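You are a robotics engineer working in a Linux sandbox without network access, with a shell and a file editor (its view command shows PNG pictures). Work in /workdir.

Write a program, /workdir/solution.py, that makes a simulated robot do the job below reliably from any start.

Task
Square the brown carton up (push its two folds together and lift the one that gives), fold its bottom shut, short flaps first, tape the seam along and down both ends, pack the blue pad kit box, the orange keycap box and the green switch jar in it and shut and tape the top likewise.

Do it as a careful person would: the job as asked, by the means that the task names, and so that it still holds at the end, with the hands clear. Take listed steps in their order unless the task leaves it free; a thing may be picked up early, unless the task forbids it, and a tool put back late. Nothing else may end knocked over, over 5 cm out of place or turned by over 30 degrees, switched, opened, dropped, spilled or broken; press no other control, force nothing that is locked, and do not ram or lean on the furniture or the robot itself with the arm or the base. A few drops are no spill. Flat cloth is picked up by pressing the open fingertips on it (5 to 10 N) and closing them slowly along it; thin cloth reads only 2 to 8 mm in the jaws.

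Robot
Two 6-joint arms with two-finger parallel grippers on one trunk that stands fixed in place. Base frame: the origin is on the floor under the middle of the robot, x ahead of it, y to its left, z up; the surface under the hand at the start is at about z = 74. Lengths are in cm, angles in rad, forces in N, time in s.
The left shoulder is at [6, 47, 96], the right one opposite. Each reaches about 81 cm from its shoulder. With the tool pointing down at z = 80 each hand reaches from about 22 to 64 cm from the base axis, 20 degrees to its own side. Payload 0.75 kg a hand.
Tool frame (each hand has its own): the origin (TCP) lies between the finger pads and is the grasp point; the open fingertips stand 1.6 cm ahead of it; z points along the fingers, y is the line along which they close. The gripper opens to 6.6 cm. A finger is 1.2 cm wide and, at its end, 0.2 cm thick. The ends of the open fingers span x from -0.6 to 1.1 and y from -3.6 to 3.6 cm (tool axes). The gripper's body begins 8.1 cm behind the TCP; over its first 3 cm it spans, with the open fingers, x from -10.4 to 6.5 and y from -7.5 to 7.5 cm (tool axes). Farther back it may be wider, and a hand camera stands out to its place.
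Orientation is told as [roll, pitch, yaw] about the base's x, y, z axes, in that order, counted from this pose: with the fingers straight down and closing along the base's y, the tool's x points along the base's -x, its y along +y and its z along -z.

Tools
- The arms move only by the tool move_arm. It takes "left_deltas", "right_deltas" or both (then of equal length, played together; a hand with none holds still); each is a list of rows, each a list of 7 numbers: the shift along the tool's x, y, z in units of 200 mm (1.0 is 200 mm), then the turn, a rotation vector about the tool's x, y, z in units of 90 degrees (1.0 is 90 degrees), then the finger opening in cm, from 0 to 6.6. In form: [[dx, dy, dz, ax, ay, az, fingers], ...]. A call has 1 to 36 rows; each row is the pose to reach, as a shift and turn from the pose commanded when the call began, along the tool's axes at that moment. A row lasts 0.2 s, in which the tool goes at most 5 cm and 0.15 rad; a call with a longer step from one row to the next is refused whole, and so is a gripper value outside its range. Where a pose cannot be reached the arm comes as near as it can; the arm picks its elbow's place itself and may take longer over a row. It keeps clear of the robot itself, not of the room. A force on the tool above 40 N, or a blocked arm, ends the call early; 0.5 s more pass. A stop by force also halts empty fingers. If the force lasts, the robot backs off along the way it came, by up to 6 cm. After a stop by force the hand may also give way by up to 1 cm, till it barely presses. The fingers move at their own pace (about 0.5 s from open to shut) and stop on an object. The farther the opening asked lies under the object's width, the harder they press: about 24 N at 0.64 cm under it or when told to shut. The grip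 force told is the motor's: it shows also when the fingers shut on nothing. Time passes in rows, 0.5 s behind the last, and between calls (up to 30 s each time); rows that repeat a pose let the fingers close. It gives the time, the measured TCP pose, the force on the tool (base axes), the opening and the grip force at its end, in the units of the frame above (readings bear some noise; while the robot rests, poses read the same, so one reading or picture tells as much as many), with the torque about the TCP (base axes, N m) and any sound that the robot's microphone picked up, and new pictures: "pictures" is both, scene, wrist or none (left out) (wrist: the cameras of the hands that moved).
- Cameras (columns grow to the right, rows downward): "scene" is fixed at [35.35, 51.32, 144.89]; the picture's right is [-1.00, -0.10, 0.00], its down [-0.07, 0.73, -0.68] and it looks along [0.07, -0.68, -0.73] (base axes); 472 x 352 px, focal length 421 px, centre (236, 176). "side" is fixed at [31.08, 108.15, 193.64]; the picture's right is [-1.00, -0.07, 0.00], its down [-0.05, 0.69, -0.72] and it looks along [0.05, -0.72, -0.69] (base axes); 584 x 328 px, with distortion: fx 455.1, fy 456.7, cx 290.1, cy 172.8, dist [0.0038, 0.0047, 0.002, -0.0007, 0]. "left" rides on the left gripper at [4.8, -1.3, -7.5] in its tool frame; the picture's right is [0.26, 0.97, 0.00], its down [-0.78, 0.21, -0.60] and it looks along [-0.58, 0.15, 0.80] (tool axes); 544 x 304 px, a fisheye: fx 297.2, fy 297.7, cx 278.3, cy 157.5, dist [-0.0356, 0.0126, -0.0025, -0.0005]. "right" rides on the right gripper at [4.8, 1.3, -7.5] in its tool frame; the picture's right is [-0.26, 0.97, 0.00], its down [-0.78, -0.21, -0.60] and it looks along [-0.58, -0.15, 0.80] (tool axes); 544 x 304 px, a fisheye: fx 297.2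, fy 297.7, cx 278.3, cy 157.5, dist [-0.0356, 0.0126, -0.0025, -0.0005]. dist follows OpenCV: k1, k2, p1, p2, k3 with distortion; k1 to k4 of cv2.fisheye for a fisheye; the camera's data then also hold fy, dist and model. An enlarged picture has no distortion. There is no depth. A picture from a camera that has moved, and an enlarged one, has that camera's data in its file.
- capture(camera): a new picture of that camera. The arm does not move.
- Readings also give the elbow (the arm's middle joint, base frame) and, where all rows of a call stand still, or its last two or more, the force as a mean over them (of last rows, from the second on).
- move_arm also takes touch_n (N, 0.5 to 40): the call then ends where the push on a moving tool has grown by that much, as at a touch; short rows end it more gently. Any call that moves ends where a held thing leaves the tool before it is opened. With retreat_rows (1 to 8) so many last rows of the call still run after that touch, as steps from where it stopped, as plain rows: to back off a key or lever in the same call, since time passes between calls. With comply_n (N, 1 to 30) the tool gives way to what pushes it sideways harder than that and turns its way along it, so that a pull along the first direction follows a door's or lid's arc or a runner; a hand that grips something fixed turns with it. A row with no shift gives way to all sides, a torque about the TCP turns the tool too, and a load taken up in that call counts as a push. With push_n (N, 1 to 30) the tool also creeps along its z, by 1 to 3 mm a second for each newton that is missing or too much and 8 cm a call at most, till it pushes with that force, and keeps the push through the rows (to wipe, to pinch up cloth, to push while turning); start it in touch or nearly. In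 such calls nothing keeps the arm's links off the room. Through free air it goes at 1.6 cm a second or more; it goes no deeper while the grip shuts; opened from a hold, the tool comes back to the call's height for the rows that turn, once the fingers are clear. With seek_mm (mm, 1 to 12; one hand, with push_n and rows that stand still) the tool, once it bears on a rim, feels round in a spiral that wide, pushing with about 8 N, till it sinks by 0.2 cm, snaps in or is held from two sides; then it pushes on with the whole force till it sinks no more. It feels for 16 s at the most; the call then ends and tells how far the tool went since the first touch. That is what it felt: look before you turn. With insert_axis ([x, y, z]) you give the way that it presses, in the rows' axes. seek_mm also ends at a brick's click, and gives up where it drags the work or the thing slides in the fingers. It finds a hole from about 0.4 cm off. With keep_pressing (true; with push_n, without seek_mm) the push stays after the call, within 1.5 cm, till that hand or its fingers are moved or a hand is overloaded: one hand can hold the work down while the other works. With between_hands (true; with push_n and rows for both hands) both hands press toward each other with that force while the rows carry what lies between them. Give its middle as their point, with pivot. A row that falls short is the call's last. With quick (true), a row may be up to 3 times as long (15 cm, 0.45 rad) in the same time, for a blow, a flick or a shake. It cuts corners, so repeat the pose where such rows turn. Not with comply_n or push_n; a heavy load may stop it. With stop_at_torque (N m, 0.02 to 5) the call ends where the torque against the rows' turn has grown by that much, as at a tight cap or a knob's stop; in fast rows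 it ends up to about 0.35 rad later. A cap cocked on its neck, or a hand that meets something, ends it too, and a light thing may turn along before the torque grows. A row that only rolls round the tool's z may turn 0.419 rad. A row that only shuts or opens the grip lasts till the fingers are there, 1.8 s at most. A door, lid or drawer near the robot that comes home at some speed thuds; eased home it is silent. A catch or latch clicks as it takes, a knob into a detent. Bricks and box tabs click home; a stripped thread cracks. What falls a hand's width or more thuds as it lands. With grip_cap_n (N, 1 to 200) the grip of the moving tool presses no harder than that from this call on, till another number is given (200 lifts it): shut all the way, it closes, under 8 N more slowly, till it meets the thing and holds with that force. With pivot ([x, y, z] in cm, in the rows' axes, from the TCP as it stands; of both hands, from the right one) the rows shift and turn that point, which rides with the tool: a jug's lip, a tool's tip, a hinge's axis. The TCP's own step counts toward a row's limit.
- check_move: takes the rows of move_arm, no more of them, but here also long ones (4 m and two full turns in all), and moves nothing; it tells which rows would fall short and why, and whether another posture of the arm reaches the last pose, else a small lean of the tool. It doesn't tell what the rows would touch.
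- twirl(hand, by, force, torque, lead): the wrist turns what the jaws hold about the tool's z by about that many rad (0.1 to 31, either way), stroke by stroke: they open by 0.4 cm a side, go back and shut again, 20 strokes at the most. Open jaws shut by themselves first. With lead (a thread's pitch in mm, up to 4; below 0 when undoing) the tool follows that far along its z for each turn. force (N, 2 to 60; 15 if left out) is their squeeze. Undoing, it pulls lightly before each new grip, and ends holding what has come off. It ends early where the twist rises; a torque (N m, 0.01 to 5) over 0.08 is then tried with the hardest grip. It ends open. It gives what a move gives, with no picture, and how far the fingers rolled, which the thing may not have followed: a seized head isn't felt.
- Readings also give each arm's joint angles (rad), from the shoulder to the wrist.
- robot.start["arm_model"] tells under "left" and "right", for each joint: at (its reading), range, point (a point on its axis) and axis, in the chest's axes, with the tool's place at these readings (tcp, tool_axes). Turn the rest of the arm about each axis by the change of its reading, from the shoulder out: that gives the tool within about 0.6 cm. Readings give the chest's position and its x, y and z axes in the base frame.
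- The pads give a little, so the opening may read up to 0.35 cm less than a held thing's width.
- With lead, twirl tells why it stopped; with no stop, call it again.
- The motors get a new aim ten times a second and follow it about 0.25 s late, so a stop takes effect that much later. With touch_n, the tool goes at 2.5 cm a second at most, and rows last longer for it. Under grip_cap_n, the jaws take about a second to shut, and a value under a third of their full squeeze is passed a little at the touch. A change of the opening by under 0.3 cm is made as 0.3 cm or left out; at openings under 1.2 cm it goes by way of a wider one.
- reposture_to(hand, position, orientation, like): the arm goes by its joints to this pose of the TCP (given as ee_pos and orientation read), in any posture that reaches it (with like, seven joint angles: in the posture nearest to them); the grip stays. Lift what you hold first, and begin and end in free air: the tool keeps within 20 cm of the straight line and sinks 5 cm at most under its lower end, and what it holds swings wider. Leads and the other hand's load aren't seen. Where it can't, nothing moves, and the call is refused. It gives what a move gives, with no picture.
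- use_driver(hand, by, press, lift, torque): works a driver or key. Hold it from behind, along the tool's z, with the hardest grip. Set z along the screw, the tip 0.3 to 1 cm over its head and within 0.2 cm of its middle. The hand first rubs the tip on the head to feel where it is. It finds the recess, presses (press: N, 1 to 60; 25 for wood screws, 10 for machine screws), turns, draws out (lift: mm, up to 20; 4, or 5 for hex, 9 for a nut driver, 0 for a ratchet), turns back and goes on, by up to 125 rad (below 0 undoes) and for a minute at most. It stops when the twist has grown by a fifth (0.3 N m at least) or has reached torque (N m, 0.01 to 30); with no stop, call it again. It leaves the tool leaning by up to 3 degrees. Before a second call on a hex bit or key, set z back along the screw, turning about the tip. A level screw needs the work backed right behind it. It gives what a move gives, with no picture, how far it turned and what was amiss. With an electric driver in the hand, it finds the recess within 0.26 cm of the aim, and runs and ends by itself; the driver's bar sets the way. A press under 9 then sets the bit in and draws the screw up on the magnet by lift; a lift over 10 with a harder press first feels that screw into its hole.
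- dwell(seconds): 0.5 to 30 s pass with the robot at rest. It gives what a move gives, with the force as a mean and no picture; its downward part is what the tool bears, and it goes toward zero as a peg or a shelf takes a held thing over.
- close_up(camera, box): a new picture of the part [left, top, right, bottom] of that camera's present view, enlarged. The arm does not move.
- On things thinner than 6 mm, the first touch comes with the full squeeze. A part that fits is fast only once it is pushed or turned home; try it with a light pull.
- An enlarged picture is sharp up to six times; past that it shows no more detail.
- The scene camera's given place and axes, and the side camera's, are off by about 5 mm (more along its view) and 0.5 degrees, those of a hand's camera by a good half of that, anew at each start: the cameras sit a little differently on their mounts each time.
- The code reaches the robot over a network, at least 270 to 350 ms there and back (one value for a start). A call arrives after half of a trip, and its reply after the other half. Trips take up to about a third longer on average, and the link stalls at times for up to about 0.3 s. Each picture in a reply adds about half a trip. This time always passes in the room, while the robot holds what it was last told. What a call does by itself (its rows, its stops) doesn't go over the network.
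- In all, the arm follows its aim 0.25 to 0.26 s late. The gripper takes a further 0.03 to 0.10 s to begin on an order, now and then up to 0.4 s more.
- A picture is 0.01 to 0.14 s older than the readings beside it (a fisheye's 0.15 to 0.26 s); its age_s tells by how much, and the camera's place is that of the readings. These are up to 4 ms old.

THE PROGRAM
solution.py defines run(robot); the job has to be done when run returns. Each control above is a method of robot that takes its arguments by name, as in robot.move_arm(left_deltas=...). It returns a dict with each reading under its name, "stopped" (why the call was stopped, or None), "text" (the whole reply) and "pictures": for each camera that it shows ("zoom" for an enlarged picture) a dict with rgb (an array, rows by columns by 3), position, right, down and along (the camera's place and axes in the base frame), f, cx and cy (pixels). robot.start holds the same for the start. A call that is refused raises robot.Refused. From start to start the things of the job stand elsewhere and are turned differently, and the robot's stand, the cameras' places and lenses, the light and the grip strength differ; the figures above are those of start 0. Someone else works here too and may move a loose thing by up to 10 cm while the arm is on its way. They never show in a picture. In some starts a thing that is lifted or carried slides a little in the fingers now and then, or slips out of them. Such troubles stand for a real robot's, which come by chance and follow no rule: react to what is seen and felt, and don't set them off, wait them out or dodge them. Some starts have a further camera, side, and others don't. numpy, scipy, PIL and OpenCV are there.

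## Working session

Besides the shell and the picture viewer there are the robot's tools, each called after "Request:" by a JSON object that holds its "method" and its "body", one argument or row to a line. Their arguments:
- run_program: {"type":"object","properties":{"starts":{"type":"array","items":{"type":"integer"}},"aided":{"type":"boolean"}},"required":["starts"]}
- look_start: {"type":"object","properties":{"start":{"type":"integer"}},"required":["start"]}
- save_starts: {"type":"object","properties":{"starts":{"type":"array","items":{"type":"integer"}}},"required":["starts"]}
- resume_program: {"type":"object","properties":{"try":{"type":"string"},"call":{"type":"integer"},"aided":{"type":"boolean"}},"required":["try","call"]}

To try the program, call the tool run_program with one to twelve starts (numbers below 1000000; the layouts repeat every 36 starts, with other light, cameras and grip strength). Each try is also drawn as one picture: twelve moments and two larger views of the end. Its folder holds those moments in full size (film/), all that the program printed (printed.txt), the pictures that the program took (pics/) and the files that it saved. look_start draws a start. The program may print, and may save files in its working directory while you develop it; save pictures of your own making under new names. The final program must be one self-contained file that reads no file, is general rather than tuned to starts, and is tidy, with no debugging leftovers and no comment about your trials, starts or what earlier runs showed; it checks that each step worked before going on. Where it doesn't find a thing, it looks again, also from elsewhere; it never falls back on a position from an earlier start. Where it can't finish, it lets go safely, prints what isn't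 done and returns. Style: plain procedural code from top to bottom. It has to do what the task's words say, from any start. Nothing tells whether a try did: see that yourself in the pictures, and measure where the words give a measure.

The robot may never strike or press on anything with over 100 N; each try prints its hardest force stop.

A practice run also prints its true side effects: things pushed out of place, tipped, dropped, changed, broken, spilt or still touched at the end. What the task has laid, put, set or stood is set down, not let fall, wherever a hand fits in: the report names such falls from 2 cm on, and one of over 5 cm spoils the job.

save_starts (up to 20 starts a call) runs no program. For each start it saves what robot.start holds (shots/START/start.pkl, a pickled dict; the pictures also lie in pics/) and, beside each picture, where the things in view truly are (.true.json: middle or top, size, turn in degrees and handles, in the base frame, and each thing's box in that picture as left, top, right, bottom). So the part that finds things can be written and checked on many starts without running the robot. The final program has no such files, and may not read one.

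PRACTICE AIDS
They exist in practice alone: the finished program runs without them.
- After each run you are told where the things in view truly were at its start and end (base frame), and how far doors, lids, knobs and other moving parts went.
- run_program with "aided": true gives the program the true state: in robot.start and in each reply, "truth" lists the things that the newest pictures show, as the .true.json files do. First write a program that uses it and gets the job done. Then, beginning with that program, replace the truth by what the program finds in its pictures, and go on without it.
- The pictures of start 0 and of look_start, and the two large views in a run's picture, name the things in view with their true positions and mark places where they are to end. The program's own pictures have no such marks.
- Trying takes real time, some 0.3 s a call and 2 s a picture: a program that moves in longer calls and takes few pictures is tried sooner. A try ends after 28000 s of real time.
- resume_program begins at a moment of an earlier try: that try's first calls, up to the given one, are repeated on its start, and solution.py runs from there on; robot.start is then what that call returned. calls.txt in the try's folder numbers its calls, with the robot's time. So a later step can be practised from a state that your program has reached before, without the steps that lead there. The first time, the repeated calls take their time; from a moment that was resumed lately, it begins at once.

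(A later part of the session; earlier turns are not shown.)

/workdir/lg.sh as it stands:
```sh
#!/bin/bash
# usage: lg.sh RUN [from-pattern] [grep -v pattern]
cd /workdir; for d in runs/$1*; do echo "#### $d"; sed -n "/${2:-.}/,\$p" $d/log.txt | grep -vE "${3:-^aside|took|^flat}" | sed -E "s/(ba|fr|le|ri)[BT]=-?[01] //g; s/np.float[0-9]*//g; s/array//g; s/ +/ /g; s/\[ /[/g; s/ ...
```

```bash
cd /workdir && ./lg.sh 082_start165 cleared | grep -v "^ err" | head -90; cat dm.py
```

```text
#### runs/082_start165
== cleared call 130 t=175
 #13 tube [33 -4.9 -89.4 3.3] share 0.84
== tube call 139 t=184
 press r p=[36.2 -12.7 76.7] err=[0 0 0.8] F=[-4 -5 14] o=0.0 g=25.4
 dragged r p=[44 -11.8 76.7] err=[-0.3 0.6 0.8] F=[-8 -6 6] o=0.0 g=25.6
 #14 tube [39 -4.5 -81.1 3.9] share 0.84
== tube call 164 t=224
 press l p=[30 1.8 76.3] err=[-0.1 0.1 0.4] F=[-6 10 13] o=0.0 g=22.5
 press r p=[37.3 -25.4 76.7] err=[-0.1 0 0.3] F=[-1 -4 13] o=0.0 g=23.0
 dragged l p=[38.2 2.8 76.3] err=[-0.4 -0.4 0.5] F=[-10 9 9] o=0.0 g=22.5
 dragged r p=[42 -25.2 76.8] err=[0.3 -0.5 0.4] F=[-9 -6 12] o=0.0 g=23.4
 #15 tube [46.6 -4.7 -88.6 3.6] share 0.88
== tube call 187 t=264
lift [0.29, 0.72] 1.3 0
hover [(0.07), (0.11)] span 38.99
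given 0.17
 35 l p=[43.9 5.8 75.6] err=[0.2 -0.2 0.2] F=[8 -9 -4] o=0.0 g=25.9
 35 r p=[44.5 -28.5 84.4] err=[0 0 -0.1] F=[0 0 -5] o=1.24 g=0.1
35: t=306 c=[45.9 -14.1 74.7] az=-88 w=[1 0 -0] leW=2 
 #16 tube [46.4 -6 -87.9 4.4] share 0.80
== tube call 225 t=321
 press l p=[38.1 1.5 76.3] err=[0 0.2 0.5] F=[-10 14 12] o=0.0 g=26.0
 press r p=[42.5 -26.5 76.7] err=[0.2 0.1 0.6] F=[-2 -2 12] o=0.0 g=25.7
 dragged l p=[38.4 2.8 76.3] err=[-0.1 -0.5 0.5] F=[6 -10 1] o=0.0 g=25.3
 dragged r p=[42.4 -25.3 76.8] err=[0.7 -0.5 0.6] F=[-4 -7 7] o=0.0 g=25.8
 #17 tube [46.5 -4.7 -90.4 3.1] share 0.85
== tube call 248 t=358
lift [0.29, 0.58] 1.55 0
hover [(0.06), (0.13)] span 38.87
given 0.15
 35 l p=[44.3 5.8 75.6] err=[0.3 -0.4 0.2] F=[9 -9 -1] o=0.0 g=26.0
 35 r p=[43.8 -28.5 84 ] err=[0 -0.1 -0.4] F=[0 -1 -5] o=1.57 g=0.0
35: t=397 c=[46 -13.9 74.7] az=-88 w=[1 0 -0] leW=2 
 #18 tube [46.3 -6 -88.2 4.5] share 0.85
== tube call 283 t=411
lift [0.28, 1.11] 1.05 0
hover [(0.07), (0.2)] span 39.12
given 0.09
 35 l p=[43.7 4.9 75.7] err=[0.3 0.1 0.2] F=[8 -8 -3] o=0.0 g=23.9
 35 r p=[44.3 -29.7 84.8] err=[-0.1 -0.1 -0.3] F=[0 0 -5] o=1.06 g=0.1
35: t=454 c=[45.9 -15.2 74.7] az=-87 w=[1 0 -0] leW=2 
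 #19 tube [46.2 -7.2 -87.3 3.7] share 0.86
== tube call 321 t=469
 press l p=[37.9 0.4 76.3] err=[0 0.3 0.3] F=[-6 9 8] o=0.0 g=25.7
 press r p=[42.4 -27.8 76.7] err=[0 0 0.6] F=[-5 -4 14] o=0.0 g=25.6
 dragged l p=[38.5 2.9 76.3] err=[0 -0.4 0.2] F=[6 -9 -1] o=0.0 g=25.6
 dragged r p=[42.6 -25.3 76.8] err=[0.9 -0.5 0.6] F=[-4 -8 10] o=0.0 g=25.8
 #20 tube [46.6 -4.4 -90.5 4.3] share 0.84
== tube call 344 t=507
lift [0.36, 0.75] 1.3 0.35
hover [(0.11), (0.07)] span 38.87
given 0.31
 35 l p=[44.3 6.3 75.8] err=[0.2 -0.3 0.2] F=[8 -8 -3] o=0.31 g=0.1
 35 r p=[43.9 -28.1 84.1] err=[0 0 -0.5] F=[0 -1 -5] o=1.31 g=0.0
35: t=548 c=[46.2 -13.9 74.7] az=-90 w=[1 0 -0] leW=2 
 #21 tube [46.7 -5.9 -89.9 3.6] share 0.84
== tube call 380 t=562
lift [0.27, 1.02] 1.8 0
hover [(0.03), (0.13)] span 39.23
given -0.03
 35 l p=[44.3 4.7 75.6] err=[0.2 -0.2 0.2] F=[9 -8 -2] o=0.0 g=26.1
 35 r p=[44.1 -30 84.4] err=[0 -0.2 -0.4] F=[0 -1 -7] o=1.85 g=0.0
35: t=601 c=[46.2 -15.1 74.7] az=-88 w=[1 0 -0] leW=2 
 #22 tube [46.5 -7.2 -88.4 4.2] share 0.85
== tube call 415 t=615
 press l p=[38.4 0.8 76.2] err=[0.1 0.4 0.2] F=[-6 8 9] o=0.0 g=22.6
 press r p=[42.4 -28 76.8] err=[0.1 -0.3 0.6] F=[-2 -1 13] o=0.0 g=25.5
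 dragged l p=[38.6 3.1 76.2] err=[0.1 -0.2 0.2] F=[3 -6 -0] o=0.0 g=23.0
 dragged r p=[42.6 -25.6 76.8] err=[0.9 -0.8 0.6] F=[-5 -9 10] o=0.0 g=25.3
 #23 tube [46.7 -4.5 -89.5 3.4] share 0.82
== tube call 439 t=654
lift [0.36, 0.88] 0.8 0.35
hover [(0.1), (0.06)] span 39.25
given 0.07
 35 l p=[44.1 6.3 75.8] err=[0.2 -0.1 0.2] F=[8 -8 -0] o=0.31 g=0.1
 35 r p=[44.1 -28.3 84.6] err=[-0.1 -0.3 -0.3] F=[0 0 -6] o=0.76 g=0.0
35: t=693 c=[46.4 -13.7 74.7] az=-89 w=[1 0 -0] leW=2 
 #24 tube [46.7 -5.6 -89.5 3.7] share 0.80
== tube call 474 t=708
lift [0.28, 1.14] 1.3 0
hover [(0.03), (0.23)] span 38.96
given -0.04
 35 l p=[44.3 5.3 75.6] err=[0.3 0.1 0.2] F=[9 -8 -2] o=0.0 g=25.9
 35 r p=[44.2 -29.4 84.8] err=[-0.1 -0.1 -0.2] F=[-1 -1 -5] o=1.31 g=0.1
35: t=749 c=[46.3 -14.5 74.7] az=-88 w=[1 0 -0] leW=2 
 #25 tube [46.7 -6.6 -87.8 3.5] share 0.83
== tube call 510 t=763
 press l p=[38.1 0.9 76.5] err=[-0.4 0.1 0.5] F=[-4 8 9] o=0.0 g=26.3
 press r p=[42.8 -27.3 76.6] err=[0.1 -0.2 0.7] F=[-7 -3 16] o=0.0 g=22.8
# dm.py cols scale cams pattern... : montage of dump pictures -> v/m.png
import sys,glob,pickle,cv2,numpy as np
def montage(tiles,cols,sc,out='/workdir/v/m.png'):
    W=max(t.shape[1] for t,_ in tiles); H=max(t.shape[0] for t,_ in tiles); W,H=int(W*sc),int(H*sc)
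    M=np.zeros((H*((len(tiles)+cols-1)//cols),W*cols,3),np.uint8)
    for i,(t,n) in enumerate(tiles):
        t=cv2.resize(t,None,fx=sc,fy=sc,interpolation=cv2.INTER_AREA if sc<1 else cv2.INTER_LINEAR)[:H,:W]; y,x=i//cols*H,i%cols*W
        M[y:y+t.shape[0],x:x+t.shape[1]]=t; cv2.putText(M,n,(x+3,y+12),0,.42,(0,255,255),1)
    cv2.imwrite(out,M[...,::-1])
if __name__=='__main__':
    T=[]
    for pat in sys.argv[4:]:
        for f in sorted(glob.glob('/workdir/runs/'+pat)):
            d=pickle.load(open(f,'rb'))
            T+=[(d['pics'][c]['rgb'],f.split('/')[3][-3:]+' '+f.split('/')[-1][:-4]+' '+c) for c in sys.argv[3].split(',') if c in d['pics']]
    montage(T,int(sys.argv[1]),float(sys.argv[2]))
```

```bash
cd /workdir; ls; wc src/*.py; cat build.py; cat dg.sh lg.sh
```

```text
__pycache__
alld.sh
build.py
calib.py
cstat.py
dev.py
dg.sh
dm.py
dry.py
e1.py
e2.py
e3.py
ed.py
last.sh
lg.sh
lib.py
mont.py
pics
rect.py
reg.py
runs
scan.py
search.py
search2.py
search3.py
shots
snd.py
solution.py
src
start0
t1.py
t10.py
t11.py
t12.py
t13.py
t14.py
t15.py
t16.py
t17.py
t18.py
t19.py
t2.py
t20.py
t21.py
t22.py
t23.py
t24.py
t25.py
t3.py
t30.py
t31.py
t32.py
t33.py
t34.py
t4.py
t40.py
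t41.py
t5.py
t6.py
t7.py
t8.py
t9.py
t9b.py
topview.py
tp.sh
v
vt.py
   299   1559  11238 src/a_motion.py
   292   2480  16870 src/b_find.py
   154   1154   8208 src/b_truth.py
   246   1861  14068 src/b_vision.py
  1025   7205  49431 src/c_job.py
    38    135   1200 src/d_main.py
    72    570   4000 src/devhead.py
    21    102    763 src/t_probe.py
    18    116    802 src/t_x.py
  2165  15182 106580 total
import sys
parts=sys.argv[1:] or ['a_motion','b_vision','b_find','devhead','b_truth','c_job','d_main']
open('/workdir/solution.py','w').write(''.join(open(f'/workdir/src/{p}.py').read() for p in parts))
#!/bin/bash
# digest: marks and placings
cd /workdir; for d in runs/$1*; do echo "## ${d: -3}"; grep -E "marks|^== (flipped|longs|standing|packed|cleared)|gun off|STOPPED|thud|END|CRASH" $d/log.txt | sed -E 's/ +/ /g; s/\[ /[/g' | awk '/marks/{split($0,a,"|"); n=split(a[2],b," "); m=999; for(i=1;i<=n;i++) if(b[i]<m){m=b[i];k=i}; printf "M%s| %d@%d |%s\n",a[1],m,k,a[3]; next} /STOPPED/{printf "STOP%s(%s) ", $2, substr($0,length($0)-75,0) ($0~/left the tool/?"left":$0~/force/?"force":"?"); next} /thud/{printf "THUD%s ",$2; next} {printf "%s; ", $0}' | sed -E 's/ marks//; s/call [0-9]+ //g; s/== //g; s/ gun off home /g/; s/\.([] ])/\1/g'; echo; done
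#!/bin/bash
# usage: lg.sh RUN [from-pattern] [grep -v pattern]
cd /workdir; for d in runs/$1*; do echo "#### $d"; sed -n "/${2:-.}/,\$p" $d/log.txt | grep -vE "${3:-^aside|took|^flat}" | sed -E "s/(ba|fr|le|ri)[BT]=-?[01] //g; s/np.float[0-9]*//g; s/array//g; s/ +/ /g; s/\[ /[/g; s/-0\. /0 /g; s/\.([] ])/\1/g" | cut -c1-150; done
```

```bash
cd /workdir; cat src/a_motion.py
```

```text
import cv2
import numpy as np
from scipy.optimize import least_squares
from scipy.spatial import ConvexHull
from scipy.spatial.transform import Rotation as Rot

TABLE = 74.0
OPEN = 6.6
HANDS = ('left', 'right')
SIDE = {'left': 1, 'right': -1}
UP = np.array([0.0, 0.0, 1.0])
DOWN_AXES = np.diag([-1.0, 1.0, -1.0])
LAG = np.array([0.0045, 0.007, 0.008, 0.003, 0.002, 0.002])
LOW = np.array([-3.05, -1.815, 0.035, -3.05, 0.0, -3.05])
HIGH = np.array([3.05, 1.22, 3.1, 3.05, 2.2, 3.05])
REACH = 58.5
HAND_HULL = np.array([(x, y, z) for x in (-6, -11.3) for y in (-2.2, 2.2) for z in (-9.5, -13.8)]
                     + [(x, y, z) for x in (-2, 2) for y in (-7.5, 7.5) for z in (-8.1, -11.3)]
                     + [(6.3, y, z) for y in (-2, 2) for z in (-7.3, -9.4)] + [(0, 0, 1.6)])
LENGTH, WIDTH, WALL, FLAP, BOARD, LID = 22.0, 15.0, 10.1, 7.7, 0.35, 1.0
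ITEMS = {'blue pad kit box': (13.0, 5.4, 3.8), 'orange keycap box': (12.0, 4.8, 2.6), 'green switch jar': (5.0, 5.0, 4.5)}
GUN_GRIP, GUN_ROLL, GUN_ROLLER = np.array([(-5.3, -1.75, 0), (3.55, 0.9, 0), (14.1, -5.0, 0)])
S = {}


class Failed(Exception):
    """A step that could not be done."""


def need(ok, what):
    if not ok:
        raise Failed(what)


# ---------------------------------------------------------------- geometry

def vec(*a):
    return np.array(a, float)


def unit(v):
    v = np.asarray(v, float)
    return v / np.linalg.norm(v)


def at(p, z):
    return vec(p[0], p[1], z)


def sin(deg):
    return np.sin(np.radians(deg))


def cos(deg):
    return np.cos(np.radians(deg))


def tan(deg):
    return np.tan(np.radians(deg))


def way(deg):
    return vec(cos(deg), sin(deg), 0)


def heading(v):
    return np.degrees(np.arctan2(v[1], v[0]))


def wrap(deg, period=360):
    return (deg + period / 2) % period - period / 2


def turn(axis, deg):
    return Rot.from_rotvec(unit(axis) * np.radians(deg)).as_matrix()


def axes(z, x):
    z = unit(z)
    y = unit(np.cross(z, x))
    return np.column_stack([np.cross(y, z), y, z])


def tip(p, r, g=None, y=0.0):
    """The way point that puts the fingers' end, y across from their middle, at p."""
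    return p - r @ vec(0.4, y, 1.6), r, g


def blend(a, b, t):
    return a[0] + t * (b[0] - a[0]), a[1] @ Rot.from_rotvec(t * Rot.from_matrix(a[1].T @ b[1]).as_rotvec()).as_matrix()


def gap(a, b):
    return np.linalg.norm(a[0] - b[0]), Rot.from_matrix(a[1].T @ b[1]).magnitude()


# ---------------------------------------------------------------- arms

def shoulder(hand):
    return vec(6, 47 * SIDE[hand], 96)


def forward(hand, q):
    """The tool's pose at these angles of waist, shoulder, elbow, forearm, wrist and tool."""
    base = Rot.from_euler('Z', -SIDE[hand] * q[0])
    fore = base * Rot.from_euler('Y', q[1] + q[2] - np.pi / 2)
    m = (fore * Rot.from_euler('XYX', [-SIDE[hand] * q[3], q[4], -SIDE[hand] * q[5]])).as_matrix()
    upper = (base * Rot.from_euler('Y', q[1] + 0.196)).apply(vec(0, 0, 30.58))
    return shoulder(hand) + upper + fore.apply(vec(30, 0, 0)) + 20 * m[:, 0], np.column_stack([-m[:, 2], m[:, 1], m[:, 0]])


def stretch(hand, p, r):
    return np.linalg.norm(p - 20 * r[:, 2] - shoulder(hand))


def joints(hand, p, r):
    w = p - 20 * r[:, 2] - shoulder(hand)
    az = np.arctan2(w[1], w[0])
    a, b = 30.58, 30.0
    d = min(np.linalg.norm(w), a + b - 1e-3)
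    lean = np.pi / 2 - np.arcsin(unit(w)[2]) - np.arccos((a * a + d * d - b * b) / (2 * a * d))
    bend = np.pi - np.arccos((a * a + b * b - d * d) / (2 * a * b))
    fore = Rot.from_euler('ZY', [az, lean + bend - np.pi / 2]).as_matrix()
    q = Rot.from_matrix(fore.T @ np.column_stack([r[:, 2], r[:, 1], -r[:, 0]])).as_euler('XYX')
    return vec(-SIDE[hand] * az, lean - 0.196, bend + 0.196, -SIDE[hand] * q[0], q[1], -SIDE[hand] * q[2])


def reachable(hand, p, r, margin=0.1):
    q, hull = joints(hand, p, r), p + HAND_HULL @ r.T
    off_platform = np.all((hull[:, 0] > 21) | (hull[:, 2] > 85))
    return bool(stretch(hand, p, r) <= REACH and off_platform and np.all((q > LOW + margin) & (q < HIGH - margin)))


def within_reach(hand, p, r):
    """The pose, leant toward the arm's shoulder as far as it has to be."""
    axis = np.cross(UP, shoulder(hand) - p)
    return next((p, turn(axis, lean) @ r) for lean in range(0, 41, 2) if stretch(hand, p, turn(axis, lean) @ r) < REACH or lean == 40)


def pose(hand):
    return reading(S['reply'], hand)


def reading(reply, hand):
    return vec(*reply[hand + '_ee_pos']), Rot.from_euler('xyz', reply[hand + '_orientation']).as_matrix() @ DOWN_AXES


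def opening(hand):
    return S['reply'][hand + '_opening']


def lead(hand, p, r):
    """The command that brings the soft arm to this pose: each joint is led by the lag of its friction."""
    q = joints(hand, p, r)
    S['sense'][hand] = np.clip(S['sense'][hand] + (q - joints(hand, *S['aim'][hand])) / 0.003, -1, 1)
    S['aim'][hand] = (p, r)
    a, b = forward(hand, q), forward(hand, q + LAG * S['sense'][hand] + S['bias'][hand])
    S['cmd'][hand] = (p + b[0] - a[0], b[1] @ a[1].T @ r)
    return S['cmd'][hand]


def move(left=None, right=None, step=3.0, spin=0.11, **options):
    """Plays way points (position, axes, opening; None keeps a value) in step; tells why it stopped, if it did."""
    paths = {h: p if isinstance(p, list) else [p] for h, p in zip(HANDS, (left, right)) if p is not None}
    rows = {h: [] for h in paths}
    last = {h: (*S['aim'][h], S['grip'][h]) for h in paths}
    for i in range(max(map(len, paths.values()))):
        goal = {}
        for h, path in paths.items():
            point = (*path[min(i, len(path) - 1)], None)
            goal[h] = tuple(last[h][k] if point[k] is None else point[k] for k in range(3))
        gaps = np.max([gap(last[h], goal[h]) for h in paths], axis=0)
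        n = int(max(1, np.ceil(gaps[0] / step - 1e-6), np.ceil(gaps[1] / spin - 1e-6)))
        for h in paths:
            rows[h] += [(*blend(last[h], goal[h], k / n), goal[h][2]) for k in range(1, n + 1)]
        last = goal
    for i in range(0, max(map(len, rows.values())), 36):
        deltas = {h + '_deltas': [] for h in paths}
        for h in paths:
            p0, r0 = S['cmd'][h]
            for p, r, S['grip'][h] in rows[h][i:i + 36]:
                before, goal = S['cmd'][h], lead(h, p, r)
                p, r = S['cmd'][h] = blend(before, goal, 1 / max(1, *(gap(before, goal) / vec(4.8, 0.146))))
                row = np.r_[r0.T @ (p - p0) / 20, Rot.from_matrix(r0.T @ r).as_rotvec() / (np.pi / 2), S['grip'][h]]
                deltas[h + '_deltas'].append(row.tolist())
        reply = S['reply'] = S['robot'].move_arm(**deltas, **options)
        S['rips'] += reply['text'].count(' rip')
        if reply['stopped'] or 'out of reach' in reply['text']:
            for h in paths:
                S['aim'][h], S['sense'][h] = pose(h), np.zeros(6)
                lead(h, *pose(h))
            return reply['stopped'] or 'out of reach'
    return None


def shifted(hand, by, g=None):
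    p, r = S['aim'][hand]
    return p + by, r, g


def fingers(g, hands, **options):
    move(**{h: [(None, None, g)] * 2 for h in hands}, **options)


def wait(seconds):
    while seconds > 0:
        S['reply'] = S['robot'].dwell(seconds=float(np.clip(seconds, 0.5, 30)))
        seconds -= 30


def swing(hand, p, r, g=None):
    """A path through free air on which the joints turn evenly."""
    a, b = joints(hand, *S['aim'][hand]), joints(hand, p, r)
    return [(*forward(hand, a + t * (b - a)), g) for t in np.linspace(0, 1, 7)[1:]]


def travel(**goals):
    """Goes through free air, and goes on where only the arm's reach has held it back."""
    for _ in range(3):
        stopped = move(**{h: swing(h, *goal) for h, goal in goals.items()}, step=3.8)
        if stopped != 'out of reach' or all(gap(pose(h), goal)[0] < 2 for h, goal in goals.items()):
            break
    return stopped


def reposture(hand, p, r):
    """Goes by the joints; afterwards the commanded pose is known exactly."""
    S['aim'][hand], S['sense'][hand] = (p, r), np.zeros(6)
    p, r = lead(hand, p, r)
    try:
        S['reply'] = S['robot'].reposture_to(hand=hand, position=p.tolist(), like=np.insert(joints(hand, p, r), 2, 0).tolist(),
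                                             orientation=Rot.from_matrix(r @ DOWN_AXES).as_euler('xyz').tolist())
    except S['robot'].Refused:
        S['aim'][hand] = pose(hand)
        lead(hand, *pose(hand))


def settle(hands=HANDS):
    """In free air: trims each arm's sag until it rests where it is aimed."""
    for _ in range(3):
        off = [h for h in hands if gap(pose(h), S['aim'][h])[0] > 0.15]
        if not off:
            return
        for h in off:
            miss = np.clip(joints(h, *S['aim'][h]) - joints(h, *pose(h)), -0.015, 0.015) * vec(1, 1, 1, 0, 1, 0)
            back = miss * S['sense'][h] < 0
            S['bias'][h] = np.clip(S['bias'][h] + np.where(back, 0.5, 0.9) * miss, -0.04, 0.04)
            S['sense'][h] = np.where(back & (abs(miss) > 0.002), np.sign(miss), S['sense'][h])
        move(**{h: (None, None) for h in off})


def held_up(hand):
    """How far the hand is kept above its aim."""
    return pose(hand)[0][2] - S['aim'][hand][0][2]


def bear_down(hands, press, most=3.5):
    """Lowers the hands in small steps until they no longer follow and are kept up by press; tells whether they are."""
    lag = dict.fromkeys(hands, 0.5)
    for _ in range(int(most / 0.25)):
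        before = {h: pose(h)[0][2] for h in hands if held_up(h) - lag[h] < press}
        if not before or move(**{h: shifted(h, -0.25 * UP) for h in before}):
            return True
        lag.update({h: held_up(h) for h in before if before[h] - pose(h)[0][2] > 0.13})
    return False


def go_clear(**goals):
    """Lifts the hands above everything on the table and takes them, open, to these poses."""
    low = {h: within_reach(h, at(S['aim'][h][0], 104), S['aim'][h][1]) for h in goals if S['aim'][h][0][2] < 103}
    if low:
        move(**low)
    travel(**{h: (*goal, OPEN) for h, goal in goals.items()})
    for h in goals:
        reposture(h, *goals[h])


def rest(*hands):
    go_clear(**{h: (vec(27, 30 * SIDE[h] - 3, 108), axes(-UP, way(150 * SIDE[h]))) for h in hands})


def look_pose(hand, eye, target):
    """The pose that has the hand's camera at eye, with the target between its open fingers."""
    place, lens = S['mount'][hand]
    r = axes(target - eye, -UP) @ axes(lens[:, 2] - 0.14 * lens[:, 1], vec(1, 0, 0)).T
    return eye - r @ place, r


def begin(robot):
    S.update(robot=robot, reply=robot.start, cmd={}, aim={}, grip={}, sense={}, mount={}, white={}, items={}, flaws=[], rips=0)
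    S['bias'] = dict.fromkeys(HANDS, vec(0, -0.002, -0.006, 0, 0, 0))
    S['error'] = dict.fromkeys(HANDS + ('scene',), np.zeros(6))
    S['doubt'] = dict.fromkeys(HANDS, vec(2.5, 2.5, 2.5, 0.4, 0.4, 0.4)) | {'scene': np.full(6, 0.3)}
    for h in HANDS:
        (p, r), picture = pose(h), robot.start['pictures'][h]
        S['mount'][h] = (r.T @ (picture['position'] - p), r.T @ np.column_stack([picture[k] for k in ('right', 'down', 'along')]))
    for h in HANDS:
        S['grip'][h] = float(np.clip(opening(h), 0, OPEN))
        reposture(h, pose(h)[0], DOWN_AXES)
```

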